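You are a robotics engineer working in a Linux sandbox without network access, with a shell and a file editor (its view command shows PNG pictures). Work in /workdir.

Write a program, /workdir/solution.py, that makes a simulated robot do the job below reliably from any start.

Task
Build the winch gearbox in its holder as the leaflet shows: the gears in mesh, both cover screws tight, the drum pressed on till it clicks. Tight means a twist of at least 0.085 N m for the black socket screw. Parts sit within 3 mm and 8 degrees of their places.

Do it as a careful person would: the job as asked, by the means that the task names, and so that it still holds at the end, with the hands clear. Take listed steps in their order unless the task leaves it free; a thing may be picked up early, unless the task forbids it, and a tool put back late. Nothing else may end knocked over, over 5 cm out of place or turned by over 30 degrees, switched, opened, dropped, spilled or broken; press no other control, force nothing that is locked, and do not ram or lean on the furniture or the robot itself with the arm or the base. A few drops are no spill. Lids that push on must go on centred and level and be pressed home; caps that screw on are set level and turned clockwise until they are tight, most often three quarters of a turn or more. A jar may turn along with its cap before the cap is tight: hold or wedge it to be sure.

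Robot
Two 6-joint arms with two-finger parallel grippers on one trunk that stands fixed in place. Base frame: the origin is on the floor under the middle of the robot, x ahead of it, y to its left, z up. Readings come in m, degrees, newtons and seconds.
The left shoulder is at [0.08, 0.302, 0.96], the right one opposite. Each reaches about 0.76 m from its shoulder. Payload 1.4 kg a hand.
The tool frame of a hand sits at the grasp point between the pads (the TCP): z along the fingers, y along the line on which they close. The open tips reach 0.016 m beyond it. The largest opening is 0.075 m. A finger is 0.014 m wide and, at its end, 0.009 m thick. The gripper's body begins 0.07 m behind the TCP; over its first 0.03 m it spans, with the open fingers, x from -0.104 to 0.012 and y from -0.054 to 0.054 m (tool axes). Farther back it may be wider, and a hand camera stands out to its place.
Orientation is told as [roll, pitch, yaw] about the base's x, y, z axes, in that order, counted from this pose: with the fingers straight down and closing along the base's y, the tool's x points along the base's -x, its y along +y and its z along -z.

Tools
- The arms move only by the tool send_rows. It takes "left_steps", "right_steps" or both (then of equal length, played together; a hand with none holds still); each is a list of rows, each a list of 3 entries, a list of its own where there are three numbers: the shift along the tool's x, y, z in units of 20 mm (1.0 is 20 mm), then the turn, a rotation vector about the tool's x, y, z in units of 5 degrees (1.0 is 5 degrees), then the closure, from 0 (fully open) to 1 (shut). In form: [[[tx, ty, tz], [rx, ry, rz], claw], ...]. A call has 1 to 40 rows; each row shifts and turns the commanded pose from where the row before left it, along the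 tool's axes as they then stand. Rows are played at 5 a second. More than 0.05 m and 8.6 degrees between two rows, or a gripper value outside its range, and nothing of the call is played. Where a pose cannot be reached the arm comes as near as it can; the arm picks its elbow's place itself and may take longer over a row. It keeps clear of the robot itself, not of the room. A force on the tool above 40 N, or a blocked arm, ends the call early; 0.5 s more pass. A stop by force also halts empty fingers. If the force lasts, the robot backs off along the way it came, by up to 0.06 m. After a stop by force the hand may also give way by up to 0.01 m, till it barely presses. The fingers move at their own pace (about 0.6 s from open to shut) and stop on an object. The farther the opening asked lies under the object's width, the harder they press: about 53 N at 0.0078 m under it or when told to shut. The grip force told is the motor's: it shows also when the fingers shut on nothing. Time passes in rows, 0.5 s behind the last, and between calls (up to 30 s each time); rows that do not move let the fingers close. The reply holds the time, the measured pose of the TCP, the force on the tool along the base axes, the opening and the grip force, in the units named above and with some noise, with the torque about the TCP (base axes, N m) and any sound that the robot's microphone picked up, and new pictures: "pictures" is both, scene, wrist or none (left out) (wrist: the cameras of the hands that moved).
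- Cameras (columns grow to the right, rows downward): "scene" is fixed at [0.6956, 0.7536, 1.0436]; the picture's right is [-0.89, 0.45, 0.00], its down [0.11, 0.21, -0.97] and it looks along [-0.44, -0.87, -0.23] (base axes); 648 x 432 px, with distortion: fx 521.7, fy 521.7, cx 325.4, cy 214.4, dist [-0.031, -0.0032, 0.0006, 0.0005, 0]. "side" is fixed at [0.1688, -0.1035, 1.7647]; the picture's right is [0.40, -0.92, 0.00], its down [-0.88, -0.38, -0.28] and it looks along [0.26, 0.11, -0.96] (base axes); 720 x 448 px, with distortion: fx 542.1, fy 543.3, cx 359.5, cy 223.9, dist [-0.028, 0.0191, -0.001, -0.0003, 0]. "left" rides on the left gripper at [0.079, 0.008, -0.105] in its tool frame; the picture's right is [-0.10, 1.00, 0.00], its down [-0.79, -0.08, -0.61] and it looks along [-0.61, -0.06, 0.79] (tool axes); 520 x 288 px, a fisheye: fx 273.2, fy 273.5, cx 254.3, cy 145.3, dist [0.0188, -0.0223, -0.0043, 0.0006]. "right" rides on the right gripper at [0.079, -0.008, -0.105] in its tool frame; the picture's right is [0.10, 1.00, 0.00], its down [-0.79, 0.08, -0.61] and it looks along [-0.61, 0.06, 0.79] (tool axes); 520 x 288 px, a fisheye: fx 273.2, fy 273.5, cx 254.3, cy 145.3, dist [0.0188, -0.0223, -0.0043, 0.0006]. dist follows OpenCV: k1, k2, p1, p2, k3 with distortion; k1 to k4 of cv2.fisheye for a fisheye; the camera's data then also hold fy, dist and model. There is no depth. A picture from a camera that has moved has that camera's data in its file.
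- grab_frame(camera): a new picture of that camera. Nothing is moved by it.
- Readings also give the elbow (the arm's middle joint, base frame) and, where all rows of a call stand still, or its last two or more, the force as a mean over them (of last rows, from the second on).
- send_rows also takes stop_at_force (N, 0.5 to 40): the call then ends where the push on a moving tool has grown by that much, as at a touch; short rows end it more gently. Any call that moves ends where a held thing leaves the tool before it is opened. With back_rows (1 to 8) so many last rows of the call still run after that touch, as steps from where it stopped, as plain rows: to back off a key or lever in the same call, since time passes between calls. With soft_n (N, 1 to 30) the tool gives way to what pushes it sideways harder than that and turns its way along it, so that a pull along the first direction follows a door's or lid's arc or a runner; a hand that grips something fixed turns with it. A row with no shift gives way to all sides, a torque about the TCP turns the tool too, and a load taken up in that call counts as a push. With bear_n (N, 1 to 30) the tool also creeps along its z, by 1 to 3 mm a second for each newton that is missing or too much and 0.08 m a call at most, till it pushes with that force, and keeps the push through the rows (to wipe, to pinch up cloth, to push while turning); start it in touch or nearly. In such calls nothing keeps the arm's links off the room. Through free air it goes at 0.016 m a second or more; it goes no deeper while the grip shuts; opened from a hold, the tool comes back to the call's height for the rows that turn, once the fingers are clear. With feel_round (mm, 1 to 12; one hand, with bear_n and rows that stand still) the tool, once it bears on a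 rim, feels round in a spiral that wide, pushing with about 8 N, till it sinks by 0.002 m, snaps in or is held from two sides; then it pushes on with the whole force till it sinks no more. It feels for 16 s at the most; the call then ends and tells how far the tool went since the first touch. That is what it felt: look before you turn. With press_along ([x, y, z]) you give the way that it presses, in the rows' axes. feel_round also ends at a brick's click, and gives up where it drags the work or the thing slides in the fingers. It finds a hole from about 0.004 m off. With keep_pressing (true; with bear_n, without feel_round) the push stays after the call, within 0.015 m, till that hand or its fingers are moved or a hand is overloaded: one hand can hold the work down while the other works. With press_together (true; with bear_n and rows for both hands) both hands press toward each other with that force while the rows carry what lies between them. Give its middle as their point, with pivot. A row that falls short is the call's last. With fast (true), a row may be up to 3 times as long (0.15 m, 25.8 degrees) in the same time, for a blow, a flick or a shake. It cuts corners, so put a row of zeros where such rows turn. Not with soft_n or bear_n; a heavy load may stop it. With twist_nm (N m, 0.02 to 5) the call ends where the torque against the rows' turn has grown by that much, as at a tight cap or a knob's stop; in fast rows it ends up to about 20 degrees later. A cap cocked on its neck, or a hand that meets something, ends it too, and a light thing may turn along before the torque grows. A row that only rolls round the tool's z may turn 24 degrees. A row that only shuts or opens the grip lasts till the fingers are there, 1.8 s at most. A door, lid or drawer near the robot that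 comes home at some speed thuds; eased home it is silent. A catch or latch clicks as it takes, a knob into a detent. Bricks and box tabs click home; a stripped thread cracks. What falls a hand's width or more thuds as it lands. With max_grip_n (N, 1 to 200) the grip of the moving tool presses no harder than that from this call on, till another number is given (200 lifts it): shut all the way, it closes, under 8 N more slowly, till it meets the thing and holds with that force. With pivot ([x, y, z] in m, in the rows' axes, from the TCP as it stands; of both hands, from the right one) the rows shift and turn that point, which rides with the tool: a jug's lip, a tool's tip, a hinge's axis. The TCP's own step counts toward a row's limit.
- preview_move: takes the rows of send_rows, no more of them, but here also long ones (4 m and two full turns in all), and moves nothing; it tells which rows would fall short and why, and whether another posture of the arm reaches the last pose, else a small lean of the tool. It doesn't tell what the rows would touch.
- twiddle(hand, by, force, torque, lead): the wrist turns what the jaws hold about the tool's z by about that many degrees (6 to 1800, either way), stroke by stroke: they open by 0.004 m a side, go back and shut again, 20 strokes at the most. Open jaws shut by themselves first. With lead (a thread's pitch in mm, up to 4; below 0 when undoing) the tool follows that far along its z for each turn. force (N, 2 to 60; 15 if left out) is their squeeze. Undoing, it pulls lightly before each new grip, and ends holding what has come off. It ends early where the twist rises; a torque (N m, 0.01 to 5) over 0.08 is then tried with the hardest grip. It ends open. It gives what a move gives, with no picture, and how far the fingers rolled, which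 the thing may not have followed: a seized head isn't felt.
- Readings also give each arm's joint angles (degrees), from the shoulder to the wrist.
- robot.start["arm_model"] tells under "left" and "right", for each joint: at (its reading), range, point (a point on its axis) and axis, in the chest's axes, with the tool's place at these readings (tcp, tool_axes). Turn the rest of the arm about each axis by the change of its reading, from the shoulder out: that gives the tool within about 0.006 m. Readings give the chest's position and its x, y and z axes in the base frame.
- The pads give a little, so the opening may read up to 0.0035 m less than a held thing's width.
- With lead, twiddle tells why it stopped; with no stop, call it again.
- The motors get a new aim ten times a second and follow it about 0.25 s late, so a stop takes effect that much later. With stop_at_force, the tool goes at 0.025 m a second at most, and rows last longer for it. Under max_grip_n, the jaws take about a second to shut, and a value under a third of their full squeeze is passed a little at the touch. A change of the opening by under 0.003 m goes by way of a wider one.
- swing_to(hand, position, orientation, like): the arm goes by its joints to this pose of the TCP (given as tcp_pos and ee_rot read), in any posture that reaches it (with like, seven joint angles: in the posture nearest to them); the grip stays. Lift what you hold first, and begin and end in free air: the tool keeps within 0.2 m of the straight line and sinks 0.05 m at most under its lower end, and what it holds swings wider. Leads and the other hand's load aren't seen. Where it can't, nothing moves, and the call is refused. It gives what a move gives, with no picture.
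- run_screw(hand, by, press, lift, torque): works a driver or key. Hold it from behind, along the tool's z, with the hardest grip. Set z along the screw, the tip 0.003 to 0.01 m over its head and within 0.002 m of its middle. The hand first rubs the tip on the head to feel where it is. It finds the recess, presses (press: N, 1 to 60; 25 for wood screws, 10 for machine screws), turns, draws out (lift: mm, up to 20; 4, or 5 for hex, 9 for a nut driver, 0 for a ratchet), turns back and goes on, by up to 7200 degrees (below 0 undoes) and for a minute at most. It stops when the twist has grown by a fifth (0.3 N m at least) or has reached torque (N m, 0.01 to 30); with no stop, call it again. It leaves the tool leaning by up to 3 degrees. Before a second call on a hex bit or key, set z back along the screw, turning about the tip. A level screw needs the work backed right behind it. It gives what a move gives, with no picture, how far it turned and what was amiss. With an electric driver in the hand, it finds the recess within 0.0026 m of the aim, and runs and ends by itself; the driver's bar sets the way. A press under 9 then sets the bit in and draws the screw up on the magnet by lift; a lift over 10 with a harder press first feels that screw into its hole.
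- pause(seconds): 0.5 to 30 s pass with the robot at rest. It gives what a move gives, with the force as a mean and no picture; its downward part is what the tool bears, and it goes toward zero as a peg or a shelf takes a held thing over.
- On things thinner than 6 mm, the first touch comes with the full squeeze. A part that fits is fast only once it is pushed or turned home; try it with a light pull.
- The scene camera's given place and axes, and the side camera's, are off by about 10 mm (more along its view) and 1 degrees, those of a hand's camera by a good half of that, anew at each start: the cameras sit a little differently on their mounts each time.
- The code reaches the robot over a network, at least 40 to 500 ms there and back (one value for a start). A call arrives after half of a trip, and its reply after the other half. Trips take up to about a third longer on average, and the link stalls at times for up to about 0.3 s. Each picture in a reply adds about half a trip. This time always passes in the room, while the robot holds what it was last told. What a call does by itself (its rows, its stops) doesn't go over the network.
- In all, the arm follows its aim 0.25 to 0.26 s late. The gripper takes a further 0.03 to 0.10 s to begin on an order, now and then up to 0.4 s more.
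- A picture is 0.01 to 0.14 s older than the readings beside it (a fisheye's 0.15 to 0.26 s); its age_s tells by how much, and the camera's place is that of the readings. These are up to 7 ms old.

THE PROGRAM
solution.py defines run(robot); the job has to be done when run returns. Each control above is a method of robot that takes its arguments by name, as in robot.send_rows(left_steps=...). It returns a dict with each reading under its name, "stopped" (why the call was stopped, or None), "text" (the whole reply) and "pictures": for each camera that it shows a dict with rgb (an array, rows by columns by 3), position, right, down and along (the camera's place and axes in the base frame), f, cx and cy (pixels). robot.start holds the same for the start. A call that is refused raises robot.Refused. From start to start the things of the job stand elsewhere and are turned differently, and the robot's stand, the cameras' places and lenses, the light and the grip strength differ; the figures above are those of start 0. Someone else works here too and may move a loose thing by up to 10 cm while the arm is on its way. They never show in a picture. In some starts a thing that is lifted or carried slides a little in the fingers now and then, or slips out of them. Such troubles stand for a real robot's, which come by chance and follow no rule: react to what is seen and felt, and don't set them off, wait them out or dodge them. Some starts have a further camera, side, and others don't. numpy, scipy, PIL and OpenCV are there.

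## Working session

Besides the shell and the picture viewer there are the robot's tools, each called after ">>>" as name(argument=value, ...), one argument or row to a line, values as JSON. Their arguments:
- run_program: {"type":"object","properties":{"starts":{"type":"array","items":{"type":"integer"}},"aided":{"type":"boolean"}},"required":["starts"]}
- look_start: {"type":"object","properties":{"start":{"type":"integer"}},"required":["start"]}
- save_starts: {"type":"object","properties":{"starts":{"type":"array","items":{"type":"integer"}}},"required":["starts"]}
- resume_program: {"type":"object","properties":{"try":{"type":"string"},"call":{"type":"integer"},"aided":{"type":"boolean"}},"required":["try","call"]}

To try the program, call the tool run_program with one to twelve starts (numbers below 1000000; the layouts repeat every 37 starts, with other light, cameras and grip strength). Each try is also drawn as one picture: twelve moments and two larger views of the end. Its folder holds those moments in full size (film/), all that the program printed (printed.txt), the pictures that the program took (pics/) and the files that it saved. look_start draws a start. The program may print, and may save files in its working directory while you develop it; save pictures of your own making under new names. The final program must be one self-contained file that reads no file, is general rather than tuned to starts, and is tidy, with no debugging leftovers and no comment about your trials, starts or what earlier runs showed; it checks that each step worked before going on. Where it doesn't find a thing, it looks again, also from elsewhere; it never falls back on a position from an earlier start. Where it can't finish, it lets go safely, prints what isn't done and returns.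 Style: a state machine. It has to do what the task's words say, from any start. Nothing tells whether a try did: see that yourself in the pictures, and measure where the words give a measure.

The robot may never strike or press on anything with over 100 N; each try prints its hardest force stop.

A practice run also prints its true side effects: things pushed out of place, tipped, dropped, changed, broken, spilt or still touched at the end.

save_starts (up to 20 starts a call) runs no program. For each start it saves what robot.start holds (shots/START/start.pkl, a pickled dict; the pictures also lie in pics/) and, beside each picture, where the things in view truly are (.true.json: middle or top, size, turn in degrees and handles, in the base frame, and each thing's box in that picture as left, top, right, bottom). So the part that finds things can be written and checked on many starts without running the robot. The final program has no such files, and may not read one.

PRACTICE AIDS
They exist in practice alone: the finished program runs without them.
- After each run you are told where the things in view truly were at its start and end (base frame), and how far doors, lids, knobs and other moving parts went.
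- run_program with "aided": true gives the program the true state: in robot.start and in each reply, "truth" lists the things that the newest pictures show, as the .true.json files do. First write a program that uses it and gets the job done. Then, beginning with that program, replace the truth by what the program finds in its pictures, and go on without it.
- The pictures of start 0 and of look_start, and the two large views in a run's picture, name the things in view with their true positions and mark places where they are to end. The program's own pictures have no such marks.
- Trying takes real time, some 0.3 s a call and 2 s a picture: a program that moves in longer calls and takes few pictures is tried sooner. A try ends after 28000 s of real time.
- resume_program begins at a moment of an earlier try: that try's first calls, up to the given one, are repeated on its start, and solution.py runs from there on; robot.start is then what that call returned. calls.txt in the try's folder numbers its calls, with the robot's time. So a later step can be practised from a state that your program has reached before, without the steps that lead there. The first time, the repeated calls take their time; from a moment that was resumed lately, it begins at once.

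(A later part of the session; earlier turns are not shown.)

```bash
cd /workdir && ls && wc -l src/*.py && cp -r src src_v7
```

```text
__pycache__
base.py
cal1.pkl
cal2.pkl
cal3.pkl
dev
ex
exp.py
fing.pkl
fing.py
fr.py
g1.pkl
g1.py
g2.py
grid0.py
grid1.py
k1.py
kin0.py
last.sh
lay.py
lay2.py
lg.sh
mk.sh
mont.py
pics
runs
shots
solution.py
src
src_v0
src_v1
src_v2
src_v3
src_v4
src_v5
src_v6
start0
t1.py
t2.py
t3.py
t4.py
t5.py
t6.py
v
vis0.py
   118 src/a_geom.py
   285 src/b_shot.py
   281 src/c_arm.py
   216 src/d_shapes.py
    92 src/e_relief.py
   451 src/f_bench.py
   409 src/g_plan.py
   660 src/h_job.py
  2512 total
```

```bash
cd /workdir && cat src/h_job.py
```

```text
# --------------------------------------------------------------------------
# The job
# --------------------------------------------------------------------------

# Views as (x, y, z, yaw, tilt) for the left hand, mirrored for the right. The first are for
# finding the case; in the survey, x and y count from the case.
OVERVIEWS = ((0.25, 0.02, 0.92, -15, -10), (0.33, 0.06, 0.88, -15, -10), (0.36, 0.0, 0.92, -40, 0),
             (0.28, 0.12, 0.92, -10, -10))
SURVEY = ((-0.11, 0.06, 0.88, -10, -15), (0.01, 0.06, 0.87, -15, -10), (0.13, 0.11, 0.88, -15, 15),
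          (0.14, 0.25, 0.88, 25, 5), (0.09, 0.32, 0.87, -60, -15), (0.0, 0.20, 0.87, 30, -15),
          (-0.10, 0.25, 0.88, 0, -15))
PARK = (0.24, 0.43, 0.95, 0, 0)

# For the parts that can catch on a neighbour a little over their seat: the degrees over which
# to vary their turn, and the way along the case that leads away from that neighbour.
CATCHES = {'orange gear': (12, 1), 'pinion': (36, 1), 'blue gear': (12, -1), 'cover': (2, 0)}
WIDE = ('orange gear', 'blue gear', 'drum')     # these hide the case when they are close over it
CLEAR_IN_HAND = ('bush', 'pinion', 'cover') + WIDE      # these show their edges between the fingers
SEATED = 2.5 * MM                           # how far over its seat a part may seem to stop
PECK = 3.5 * MM                             # how far past a level the hand aims to try whether a part passes
SCREW_HOME = 38 * MM                        # the height of a tight screw's foot
RUN_DOWN = 1300                             # degrees from a screw's first thread to its seat
STARTED = 300                               # degrees after which its thread holds it
TIGHT = 0.13                                # N m, with room for the errors of the reading
MOST_PRESS = 26                             # N on the drum
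MOST_TOUCHES = 20                           # in one search for a hole
MOST_TROUBLES = 8                           # in one step
MOST_PLANS = 20                             # in one step


def view_of(arm, view, origin=(0.0, 0.0)):
    x, y, z, yaw, tilt = view
    side = SIDE[arm.hand]
    return within_reach(arm, Pose([origin[0] + x, origin[1] + side * y, z], attitude(side * yaw, tilt)), EASY)


class Job:
    """The state machine: each state is a method that returns the next state."""

    def __init__(self, robot):
        self.robot = robot
        self.arms = [Arm(robot, hand) for hand in HANDS]
        self.arm = self.arms[1]
        self.bench = Bench()
        self.todo = list(LEAFLET)
        self.plan = None
        self.thing = None           # the part that is being worked on
        self.held = None            # the pose of the part in the hand, in the tool frame
        self.target = None          # the pose in which that part is about to enter
        self.stroke = None          # the headings from and to which the hand turns a screw
        self.lightly = True         # whether the joints' friction lets the hand feel a light touch
        self.troubles = self.plans = 0

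    def run(self):
        state = self.orient
        while state:
            try:
                state = state()
            except (Trouble, self.robot.Refused) as trouble:
                print(f'{state.__name__}: {trouble}')
                self.troubles += 1
                state = None if state == self.finish else self.recover if self.troubles < MOST_TROUBLES else self.finish
        for step in self.todo:
            print(f'not done: {step.work} the {step.kind}')

    # ---- moving ----

    def use(self, arm):
        """Makes this the working arm, with the other one out of its way."""
        if arm is not self.arm:
            self.go_toward(view_of(self.arm, PARK))
            self.arm = arm

    def way_to(self, goal, margin=EASY):
        """Poses that take the hand up, over everything, and down to a goal."""
        arm, start = self.arm, self.arm.pose
        skin = gripper_skin(round(max(arm.width, OPENING * (1 - arm.claw)), 2))
        if self.held:
            skin = np.r_[skin, self.held @ self.thing.shape.skin()]
        over = way_over(arm, start, arm.beside(goal).shifted(UP * 0.015), self.bench.relief(), skin, margin)
        rise, fall = way_up(arm, start, over[0].p[2]), way_up(arm, goal, over[-1].p[2])
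        return rise[1:] + over + [arm.beside(pose) for pose in fall[:1:-1]] + fall[1::-1]

    def go_toward(self, goal):
        """Whether the hand gets to a goal. Where friction or a joint's end leaves it short, it sets out again."""
        arm = self.arm
        for margin in (EASY, 1.5 * EASY, 2.5 * EASY):
            stopped = arm.move(*self.way_to(goal, margin), step=0.04, learn=0.4)
            if stopped:
                raise Trouble(stopped)
            if norm(arm.pose.p - goal.p) < 0.015 and angle_between(arm.pose.R, goal.R) < 5:
                return True
        return False

    def travel(self, goal):
        if not self.go_toward(goal):
            raise Trouble('the hand did not get to its place')

    def descend(self, pose):
        """Takes the open fingers down to a pose under them."""
        over = pose.shifted(UP * np.clip(self.arm.pose.p[2] - pose.p[2] - 2 * MM, 3 * MM, 0.02))
        if self.arm.move(over, pose, step=4 * MM, learn=0.7, stop_at_force=18):
            raise Trouble(f'the hand met something on the way down to the {self.thing.kind}')

    def rise(self, height):
        self.arm.shift(UP * height, step=4 * MM)

    @property
    def part(self):
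        """The pose of the part in the hand."""
        return self.arm.pose @ self.held

    @property
    def height(self):
        """How high over the table the foot of the part in the hand is."""
        return self.part.p[2] - TABLE

    @property
    def width(self):
        """How wide the thing is where it is gripped."""
        return (self.plan or GRIPS['screw']).width

    def holding(self, pose, height):
        """The tool's pose with the held part on the upright line of a pose, at this height."""
        return Pose(at(pose.p, TABLE + height), pose.R) @ self.held.inv()

    def hop(self, height):
        """Lifts the held part straight to this height, and brings it onto the target's line there."""
        self.arm.move(self.holding(self.part, height), self.holding(self.target, height), step=3 * MM)

    def hover(self, level):
        """Brings the held part onto the target's line from its side, a little over a level."""
        top = self.holding(self.target, level + 9 * MM)
        self.arm.move(self.holding(self.part, max(self.height, level + 9 * MM)), self.arm.beside(top),
                      self.arm.beside(top).shifted(-UP * MM), top.shifted(-UP * 2 * MM), top.shifted(-UP * 5 * MM),
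                      step=3 * MM, learn=0.4)

    def sink(self, level, rim=None, past=6 * MM):
        """Lowers the held part, aiming a little past a level; whether it was stopped there, on the rim or elsewhere.

        The joints' friction can feel like a touch, so a stop at another height is tried more firmly.
        """
        for count in range(5):
            before = self.height
            stopped = self.arm.touch(before - level + past, 8 if self.lightly and not count else 12)
            self.check_grip()
            stuck = count and self.height > before - MM
            if count and not stuck:
                self.lightly = False
            if stuck or not stopped or self.height < level + SEATED or (rim and abs(self.height - rim) < 2 * MM):
                break
        return stopped

    def passes(self, level, unloaded=np.inf):
        """Whether the held part gets under a level. If it stops there, it bears too lightly to tip a shaft.

        That it bears shows in the force, which is unloaded without, or in the hand's sliding aside.
        """
        start = self.part.p

        def bears():
            return self.arm.force[2] > unloaded + 3 or norm((self.part.p - start)[:2]) > 2.5 * MM

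        def under():
            return self.height < level - PECK / 2

        if not (under() or self.sink(level, past=PECK) or under() or bears()):
            self.arm.touch(PECK / 2, 8)
        return under() and not bears()

    def feel_over(self, point, over, under, opening):
        """How high over a point the fingertips meet something, feeling from so far over it to so far under it."""
        arm, over = self.arm, over + 4 * MM
        home = tips_at(point, attitude(arm.pose.yaw, np.clip(arm.pose.tilt, -7, 10)))
        self.rise(max(home.p[2] + over - arm.pose.p[2], MM))
        arm.set_opening(opening)
        self.travel(home.shifted(UP * over))
        arm.touch(over + under + 3.5 * MM, 7)
        height = arm.pose.p[2] - home.p[2]
        self.rise(6 * MM)
        return height

    def close_on(self):
        """Grips the thing, and sees how it sits in the hand."""
        arm, thing, before = self.arm, self.thing, self.arm.reading()
        arm.set_opening(0, max_grip_n=200)
        self.check_grip()
        shot = arm.look()
        self.held = between_pads(thing, arm.correction.true(before.toward(arm.reading(), 0.6)))
        if thing.upright and thing.kind in CLEAR_IN_HAND:
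            doubt = freedom((0.3, 0.5, 0.7), (1.3, 0.4, 0.1), spin(shot.tool.yaw))
            pose = shot.tool @ self.held
            pose, share = self.measure(shot, thing.shape.outline, Pose(at(pose.p, thing.pose.p[2]), pose.R), doubt)
            if share > 0.45:
                self.held = shot.tool.inv() @ pose

    def check_grip(self):
        if abs(self.arm.width + 1.5 * MM - self.width) > 2.8 * MM:
            raise Trouble(f'the fingers stand {self.arm.width / MM:.0f} mm apart on the {self.thing.kind}')

    def let_go(self):
        self.arm.set_opening(self.width + LET_GO)
        self.held = None

    # ---- seeing ----

    def measure(self, shot, outline, pose, covariance, search=2.0):
        return align(shot, outline, pose, covariance, search)

    def see_thing(self, shot, doubt):
        """Measures the thing where it's thought to be, give or take doubt millimetres."""
        thing = self.thing
        if thing.kind in SHAFTS and thing.upright:
            measured = self.see_block(shot)
            pose, share, _ = shaft_fit(shot, thing.pose, 1 if measured else doubt)
            pose, there = thing.pose if measured else pose, share > 0.4
        else:
            spread = freedom((0, 0, 2 * (thing.kind == 'cover' or not thing.upright)), (doubt, doubt, 0))
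            pose, share = self.measure(shot, thing.shape.outline, thing.pose, spread)
            if share < 0.6 and thing.kind != 'cover':
                other = align(shot, thing.shape.outline, centred(shot, thing).pose, spread, 2)
                pose, share = other if other[1] > share + 0.05 else (pose, share)
            colour = Thing(thing.kind, pose).likeness(shot)[0]
            there = share > 0.65 or share + colour > (1 if thing.kind == 'cover' else 0.75)
        if there:
            thing.pose = pose
        elif not thing.examined:
            raise Trouble(f'the {thing.kind} is not where it was')

    def see_block(self, shot):
        """Measures the block, whose holes tell best where the shafts' feet are; whether it could."""
        bench, pivot = self.bench, Pose(self.thing.pose.p)
        starts = [pivot @ Pose([0, 0, 0], spin(yaw)) @ pivot.inv() @ bench.block for yaw in (-6, -3, 0, 3, 6)]
        pose, share = max((align(shot, block_outline, start, freedom((0, 0, 1.5), (2, 2, 0)), 2) for start in starts),
                          key=lambda fit: fit[1])
        if share > 0.45:
            for shaft in bench.loose:
                if shaft.kind in SHAFTS and shaft.upright:
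                    shaft.pose = Pose(pose @ (bench.block.inv() @ shaft.pose.p))
            bench.block = pose
        return share > 0.45

    def see_case(self, shot):
        pose, share = self.measure(shot, case_outline, self.bench.case, freedom((0, 0, 0.5), (0.7, 0.7, 0)), 2)
        if share > 0.4:
            self.bench.case = pose

    def is_screw(self, shot):
        """Whether what was taken for the spacer from afar is a screw."""
        thing = self.thing
        screws = [screw.on_level(thing.underside) for screw in bearings('screw', thing.middle, LEANS['screw'][:2])]
        shares = [align(shot, guess.shape.outline, centred(shot, guess).pose, freedom(shifts=(1.5, 1.5, 0)), 2)[1]
                  for guess in [thing] + screws]
        return max(shares[1:]) > shares[0] + 0.12

    def views_from(self, poses):
        """Pictures from these poses, with the fingers open."""
        self.arm.claw, shots = 0.0, []
        for pose in poses:
            self.go_toward(pose)
            shots.append(self.arm.look())
        return shots

    def calibrate(self, pictures):
        """Finds the camera's place on the hand and the arm's errors; gives the located pictures."""
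        arm = self.arm
        arm.mount = camera_on_tool(pictures, arm.nominal, arm.width)
        arm.correction = Correction(arm.hand)
        shots = [arm.look(picture) for picture in pictures]
        if self.bench.case:
            arm.correction.shift_base(max(SQUARES, key=lambda shift: agreement(
                shots, [self.bench.case.shifted(-shift) @ solid for solid in CASE_SOLIDS], ('purple',))))
        return [arm.look(picture) for picture in pictures]

    # ---- states: finding things ----

    def orient(self):
        """Looks for the case from above."""
        self.use(self.arms[0])
        pictures = [self.arm.snap()]
        for view in OVERVIEWS:
            self.go_toward(view_of(self.arm, view))
            pictures.append(self.arm.snap())
            if len(pictures) > 2:
                self.bench.case = find_case(self.calibrate(pictures[::-1]))
                if self.bench.case:
                    return self.survey
        raise Trouble('the case is not in view')

    def survey(self):
        """Looks over the whole table with both hands."""
        shots = []
        for arm in sorted(self.arms, key=lambda arm: arm is not self.arm):
            self.use(arm)
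            arm.claw = 0.0
            pictures = []
            for view in SURVEY:
                self.go_toward(view_of(arm, view, self.bench.case.p))
                pictures.append(arm.snap())
            shots += [arm.look(picture) for picture in pictures] if self.bench.block else self.calibrate(pictures)
        if not self.bench.fitted:
            self.bench.case = find_case(shots) or self.bench.case
        self.bench.read(shots, [step.kind for step in self.todo if step.work == 'fit'])
        return self.choose

    def search(self):
        """Looks around the place where the thing was last."""
        arm, last = self.arm, self.thing.pose.p
        over = np.array([max(last[0], PORCH + 0.015), last[1], TABLE + 0.14])
        shots = self.views_from(within_reach(arm, Pose(over, attitude(yaw - swivel(arm, Pose(over)), -10)), EASY)
                                for yaw in (0, -60, 60))
        return self.examine if self.bench.find_again(shots, self.thing) else self.survey
< truncated lines 315-337 >
...')
        for self.thing in self.bench.of_kind(step.kind):
            if not self.thing.upright and not self.thing.examined:
                return self.examine
        self.plan = plan_step(self.arms, self.bench, step)
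        self.thing = self.plan and self.plan.thing
        if not self.plan:
            raise Trouble(f'no way was found to take the {step.kind}')
        return self.examine if self.plan.blind and not self.thing.examined else self.approach

    # ---- states: handling a part ----

    def approach(self):
        """Goes over the thing, and makes sure that it is there."""
        plan, thing = self.plan, self.thing
        self.use(plan.arm)
        self.arm.claw = 1 - plan.opening / OPENING
        grasp, before = plan.grasp(), thing.pose.p
        clear = self.bench.relief().lift(grasp @ gripper_skin(plan.opening)) + 0.01
        over = within_reach(self.arm, grasp.shifted(UP * clear))
        if grasp.p[0] < PORCH and not self.arm.can_pass(self.way_to(over) + [grasp]):
            self.arm.barred.append(grasp)
            return self.choose
        self.travel(over)
        shot = self.arm.look()
        if plan.blind:
            return self.grip
        if thing.kind == 'spacer' and self.is_screw(shot):
            self.bench.swap_names(thing, 'screw')
            return self.examine
        self.see_thing(shot, 2.5)
        return self.choose if norm(thing.pose.p - before) > 6 * MM else self.grip

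    def grip(self):
        plan, thing = self.plan, self.thing
        self.descend(plan.grasp().shifted(UP * 7 * MM))
        shot = self.arm.look()
        if not plan.blind:
            self.see_thing(shot, 1)
        self.descend(plan.grasp())
        self.close_on()
        self.bench.loose.remove(thing)
        self.arm.clicked = False
        return self.carry

    def carry(self):
        """Brings the part over its place."""
        step, self.target = self.plan.step, self.plan.goal
        self.lightly = True
        clear = 0.015 if step is None else step.entry - step.seat + (0.028 if step.kind in WIDE else 0.015)
        self.travel(within_reach(self.arm, self.target.shifted(UP * clear) @ self.held.inv()))
        self.check_grip()
        if step is None:
            return self.set_down
        self.see_case(self.arm.look())
        self.target = Pose(self.bench.case @ at((0, step.place), 0),
                           self.bench.case.R if step.kind == 'cover' else self.target.R)
        return self.thread

    def set_down(self):
        """Leaves the part on the mat."""
        thing, level = self.thing, self.plan.goal.p[2] - TABLE
        self.sink(level)
        if self.height > level + 8 * MM:
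            raise Trouble(f'the {thing.kind} did not get down to the mat')
        left = Thing(thing.kind, self.part)
        thing.pose, thing.examined = left.rested().pose, False
        self.let_go()
        self.bench.loose.append(thing)
        return self.choose if left.upright and not self.troubles else self.examine

    def thread(self):
        """Finds the hole or the shaft with light touches, each beside those that missed."""
        step = self.plan.step
        lean = self.bench.leans.get(OUT if step.kind == 'cover' else step.place, np.zeros(3))
        middle, proud = self.target.shifted(lean), 0.0
        hunt = Hunt(self.arm.pose.yaw, (1 + 0.3 * self.troubles) * MM)
        for _ in range(MOST_TOUCHES):
            self.target = middle.shifted(hunt.best())
            self.hover(step.entry + max(proud, 0))
            self.arm.look()
            poised, unloaded = self.part, self.arm.force[2]
            if not hunt.promising(poised.p - middle.p):
                continue
            if step.kind in ON_SHAFT:
                entered = self.passes(step.entry, unloaded) and self.passes(step.entry - 4.5 * MM, unloaded)
            else:
                self.sink(step.seat, step.entry)
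                entered = self.height < (step.entry - 7.5 * MM if step.kind in SHAFTS else step.seat + SEATED)
            touched = self.part
            if entered or step.kind == 'bush' and self.twist_in():
                self.target = self.target.shifted(-lean)
                if norm(lean) > 1.2 * MM:
                    self.arm.shift(-lean - UP * MM)
                return self.press if step.kind == 'drum' else self.seat
            hunt.missed(poised.toward(touched, 0.5 if step.kind in ON_SHAFT else 0.8).p - middle.p)
            if step.kind in ON_SHAFT:
                hunt.dragged(touched.p - poised.p)
            before, proud = proud, touched.p[2] - TABLE - step.entry
            if min(before, proud) > SEATED:     # the part has slid in the fingers
                self.held = self.arm.pose.inv() @ self.part.shifted(-UP * min(before, proud))
                proud = 0.0
        raise Trouble(f'the {step.kind} does not go in')

    def twist_in(self):
        """Presses a bush on the rim of its bore, turning it to and fro; whether it went in."""
        step = self.plan.step
        for depth in (4.5 * MM, 2 * MM):
            if self.height > step.entry - 3.5 * MM:
                self.arm.wiggle(self.part.p, [7, 14, 7, 0, -7, -14, -7, 0], depth)
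        if step.seat + SEATED / 2 < self.height < step.entry - 3.5 * MM:
            self.sink(step.seat)
        return self.height < step.seat + SEATED

    def seat(self):
        """Lowers the part to its seat. One that catches, as a gear on its mate's teeth, is lifted and turned a little."""
        step, first = self.plan.step, self.target
        pitch, away = CATCHES.get(step.kind, (0, 0))
        found = at(first.p - self.bench.case @ at((0, step.place), 0), 0)
        for misses in range(9 if pitch else 4):
            if misses:
                self.target = Pose(first.p + self.bench.case.R[:, 1] * away * 0.7 * MM - found * (misses % 3) / 2,
                                   spin(wrap(misses * 0.382, 1) * pitch) @ first.R)
                self.hop(self.height + 5 * MM)
            if self.height > step.seat + SEATED and (not pitch or self.passes(step.seat + 8 * MM)):
                self.sink(step.seat)
            if self.height < step.seat + SEATED:
                break
        return self.release

    def press(self):
        """Presses the drum on till it clicks."""
        arm = self.arm
        self.sink(self.plan.step.seat)
        for _ in range(10):
            if arm.clicked or arm.force[2] > MOST_PRESS:
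                break
            arm.shift(-UP * 2 * MM, step=MM, settle=2)
        return self.release

    def release(self):
        step, thing = self.plan.step, self.thing
        seated = self.height < step.seat + SEATED
        thing.pose = self.bench.case @ Pose([0, step.place, step.seat])
        self.bench.leans.pop(OUT if step.kind == 'cover' else step.place, None)
        self.let_go()
        self.bench.fitted.append(thing)
        return self.inspect if seated else self.feel

    def feel(self):
        """Presses with the fingertips on a part that may not be home, and so feels how high it stands."""
        step, thing = self.plan.step, self.thing
        thing.pose = self.bench.case @ Pose([0, step.place, step.seat])
        slack = (7.5 if step.kind == 'screw' else 3.5) * MM
        proud = self.feel_over(thing.pose @ at((0, 0), thing.shape.height), step.entry - step.seat, slack,
                               9 * MM if step.kind in ON_SHAFT else 0)
        if proud < -slack:
            self.bench.fitted.remove(thing)
            raise Trouble(f'the {thing.kind} is not at its place')
        if proud < SEATED:
            return self.fasten
        thing.pose = thing.pose.shifted(UP * proud)
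        return self.take_again

    def take_again(self):
        """Grips a part that stands too high where it is, to seat it once more."""
        plan, thing, arm = self.plan, self.thing, self.arm
        self.troubles += 1
        if self.troubles >= MOST_TROUBLES:
            raise Trouble(f'the {thing.kind} does not go down to its seat')
        plan.width = GRIPS[thing.kind].width
        arm.set_opening(plan.width + LET_GO)
        self.descend(grasp_of(thing, arm.pose.yaw - thing.pose.yaw, arm.pose.tilt))
        self.close_on()
        self.bench.fitted.remove(thing)
        self.target = thing.pose
        return self.press if thing.kind == 'drum' else self.seat

    def inspect(self):
        """Sees whether the part, and the shaft in it, have stayed where they belong. In doubt, the fingers have to feel it."""
        thing, place = self.thing, self.plan.step.place
        self.rise(0.03)
        shot = self.arm.look()
        self.see_case(shot)
        share = self.measure(shot, thing.shape.outline, thing.pose, freedom((1, 1, 0.5), (0.5, 0.5, 1)), 2)[1]
        if thing.kind in SHAFTS + ('spacer', 'blue gear'):
            top = self.bench.case @ Pose([0, place, SHAFT_TOPS[place]])
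            lean, stands = shaft_top(shot, top)
            self.bench.leans[place] = 0.8 * lean * (stands > 0.35)
            if thing.kind in SHAFTS:
                share = stands
            elif stands < 0.3 and self.feel_over(top.p, 0, 5 * MM, 0) < -5 * MM:
                print(f'the shaft has toppled with the {thing.kind}')
                return self.finish
        return self.fasten if max(share, thing.likeness(shot)[0]) > 0.3 else self.feel

    def fasten(self):
        return self.take_again if self.thing.kind == 'drum' and not self.arm.clicked else self.done

    # ---- states: turning a screw ----

    def reach_screw(self):
        """Sees the screw from both ends of a stroke, and puts the open fingers around its head."""
        step = self.todo[0]
        screw = self.thing = self.bench.at_place(step.place)[-1]
        arm, *self.stroke = plan_turning(self.arms, self.bench, screw)
        self.use(arm)
        arm.claw, fits = 1 - ROUND_HEAD / OPENING, []
        for yaw in self.stroke[::-1]:
            self.travel(head_grasp(screw.pose.p, yaw, 0.025))
            shot = arm.look()
            self.see_case(shot)
            screw.pose = self.bench.case @ Pose([0, step.place, SCREW_HOME + self.sticking_out()])
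            fits.append(self.measure(shot, above(screw.shape, 9 * MM), screw.pose, freedom((1, 1, 0), (1.5, 1.5, 0.3))))
        seen, share = max(fits, key=lambda fit: fit[1])
        if share < 0.35 and self.troubles:
            self.bench.fitted.remove(screw)
            self.todo.insert(0, step._replace(work='fit'))
            screw.turned, self.stroke = 0.0, None
            return self.search
        beside = share > 0.5 and not screw.turned and norm(seen.p - screw.pose.p) > 1.5 * MM
        for gap in (10 * MM, 3 * MM):
            self.descend(head_grasp((seen if beside else screw.pose).p, self.stroke[0], gap + 0.7 * self.sticking_out()))
        return self.run_down

    def sticking_out(self):
        """How far the head of the screw is over the cover, by the turns that it has had."""
        return 3 * MM * max(0.0, 1 - self.thing.turned / RUN_DOWN)

    def run_down(self):
        """Turns the screw stroke by stroke, with a light grip on its head."""
        arm, screw, (first, last) = self.arm, self.thing, self.stroke
        starting = self.todo[0].work == 'start'
        while screw.turned < (STARTED if starting else RUN_DOWN):
            gap = 3 * MM + 0.7 * self.sticking_out()
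            arm.move(head_grasp(screw.pose.p, last, gap), opening=0, max_grip_n=15)
            self.check_grip()
            screw.turned += first - last
            arm.move(head_grasp(screw.pose.p, first, gap), opening=ROUND_HEAD, learn=0.4)
        return self.done if starting else self.tighten

    def tighten(self):
        """Twists the screw with the full grip, till two strokes have met the torque."""
        arm, (first, last), stops = self.arm, self.stroke, 0
        for _ in np.arange(0, RUN_DOWN, first - last):
            arm.move(head_grasp(self.thing.pose.p, first), opening=ROUND_HEAD, learn=0.4)
            arm.set_opening(0, max_grip_n=200)
            self.check_grip()
            stops += arm.twist(first - last, TIGHT)
            if stops == 2:
                arm.set_opening(ROUND_HEAD)
                return self.check_screw
        self.thing.turned = 0.0
        raise Trouble('the screw does not get tight')

    def check_screw(self):
        """Sees whether the head of the screw is down on the cover."""
        screw = self.thing
        self.rise(0.025)
        shot = self.arm.look()
        self.see_case(shot)
        screw.pose = self.bench.case @ Pose([0, self.todo[0].place, SCREW_HOME])
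        pose, share = self.measure(shot, above(screw.shape, 9 * MM), screw.pose, freedom((1, 1, 0), (0.3, 0.3, 2)))
        if share > 0.4 and pose.p[2] > screw.pose.p[2] + 2 * MM and self.troubles < 2:
            screw.turned = STARTED
            raise Trouble('the head of the screw is not down')
        return self.done

    def done(self):
        self.todo.pop(0)
        self.troubles = self.plans = 0
        self.stroke = None
        return self.choose

    # ---- states: when something went wrong, and the end ----

    def recover(self):
        """Sees what there is in the hand and in the case, and where to go on from there."""
        plan, thing, arm = self.plan, self.thing, self.arm
        if not self.bench.case:
            return self.orient
        if self.stroke:
            arm.set_opening(ROUND_HEAD)
            return self.choose
        if thing is None or plan is None and self.troubles % 2:
            for arm in self.arms:
                arm.barred = []
            return self.survey
        if plan is None:
            return self.search
        if self.held and arm.width > plan.width - 4.5 * MM:
            return self.carry if thing.kind in SHAFTS else self.put_aside
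        carried, self.held = self.held and self.part, None
        arm.set_opening(plan.opening)
        if carried:
            thing.pose = Pose(at(carried.p, TABLE))
            if plan.step and norm((carried.p - plan.goal.p)[:2]) < 6 * MM:
                self.bench.fitted.append(thing)
        if thing in self.bench.fitted:
            return self.feel
        if thing in self.bench.loose:
            arm.barred.append(plan.grasp())
        return self.search

    def put_aside(self):
        """Chooses a place on the mat for the part in the hand, so that it can be gripped anew."""
        plan = self.plan
        self.thing.pose, plan.width = self.part, self.arm.width + 1.5 * MM
        goal = next(places_aside(plan, self.held, self.bench, self.bench.relief()), None)
        if goal:
            plan.goal, plan.step = goal, None
        return self.carry

    def finish(self):
        if self.held:
            self.arm.touch(self.height, 8)
        if self.held or self.stroke:
            self.let_go()
        self.go_toward(view_of(self.arm, PARK))
        return None


def run(robot):
    Job(robot).run()
```

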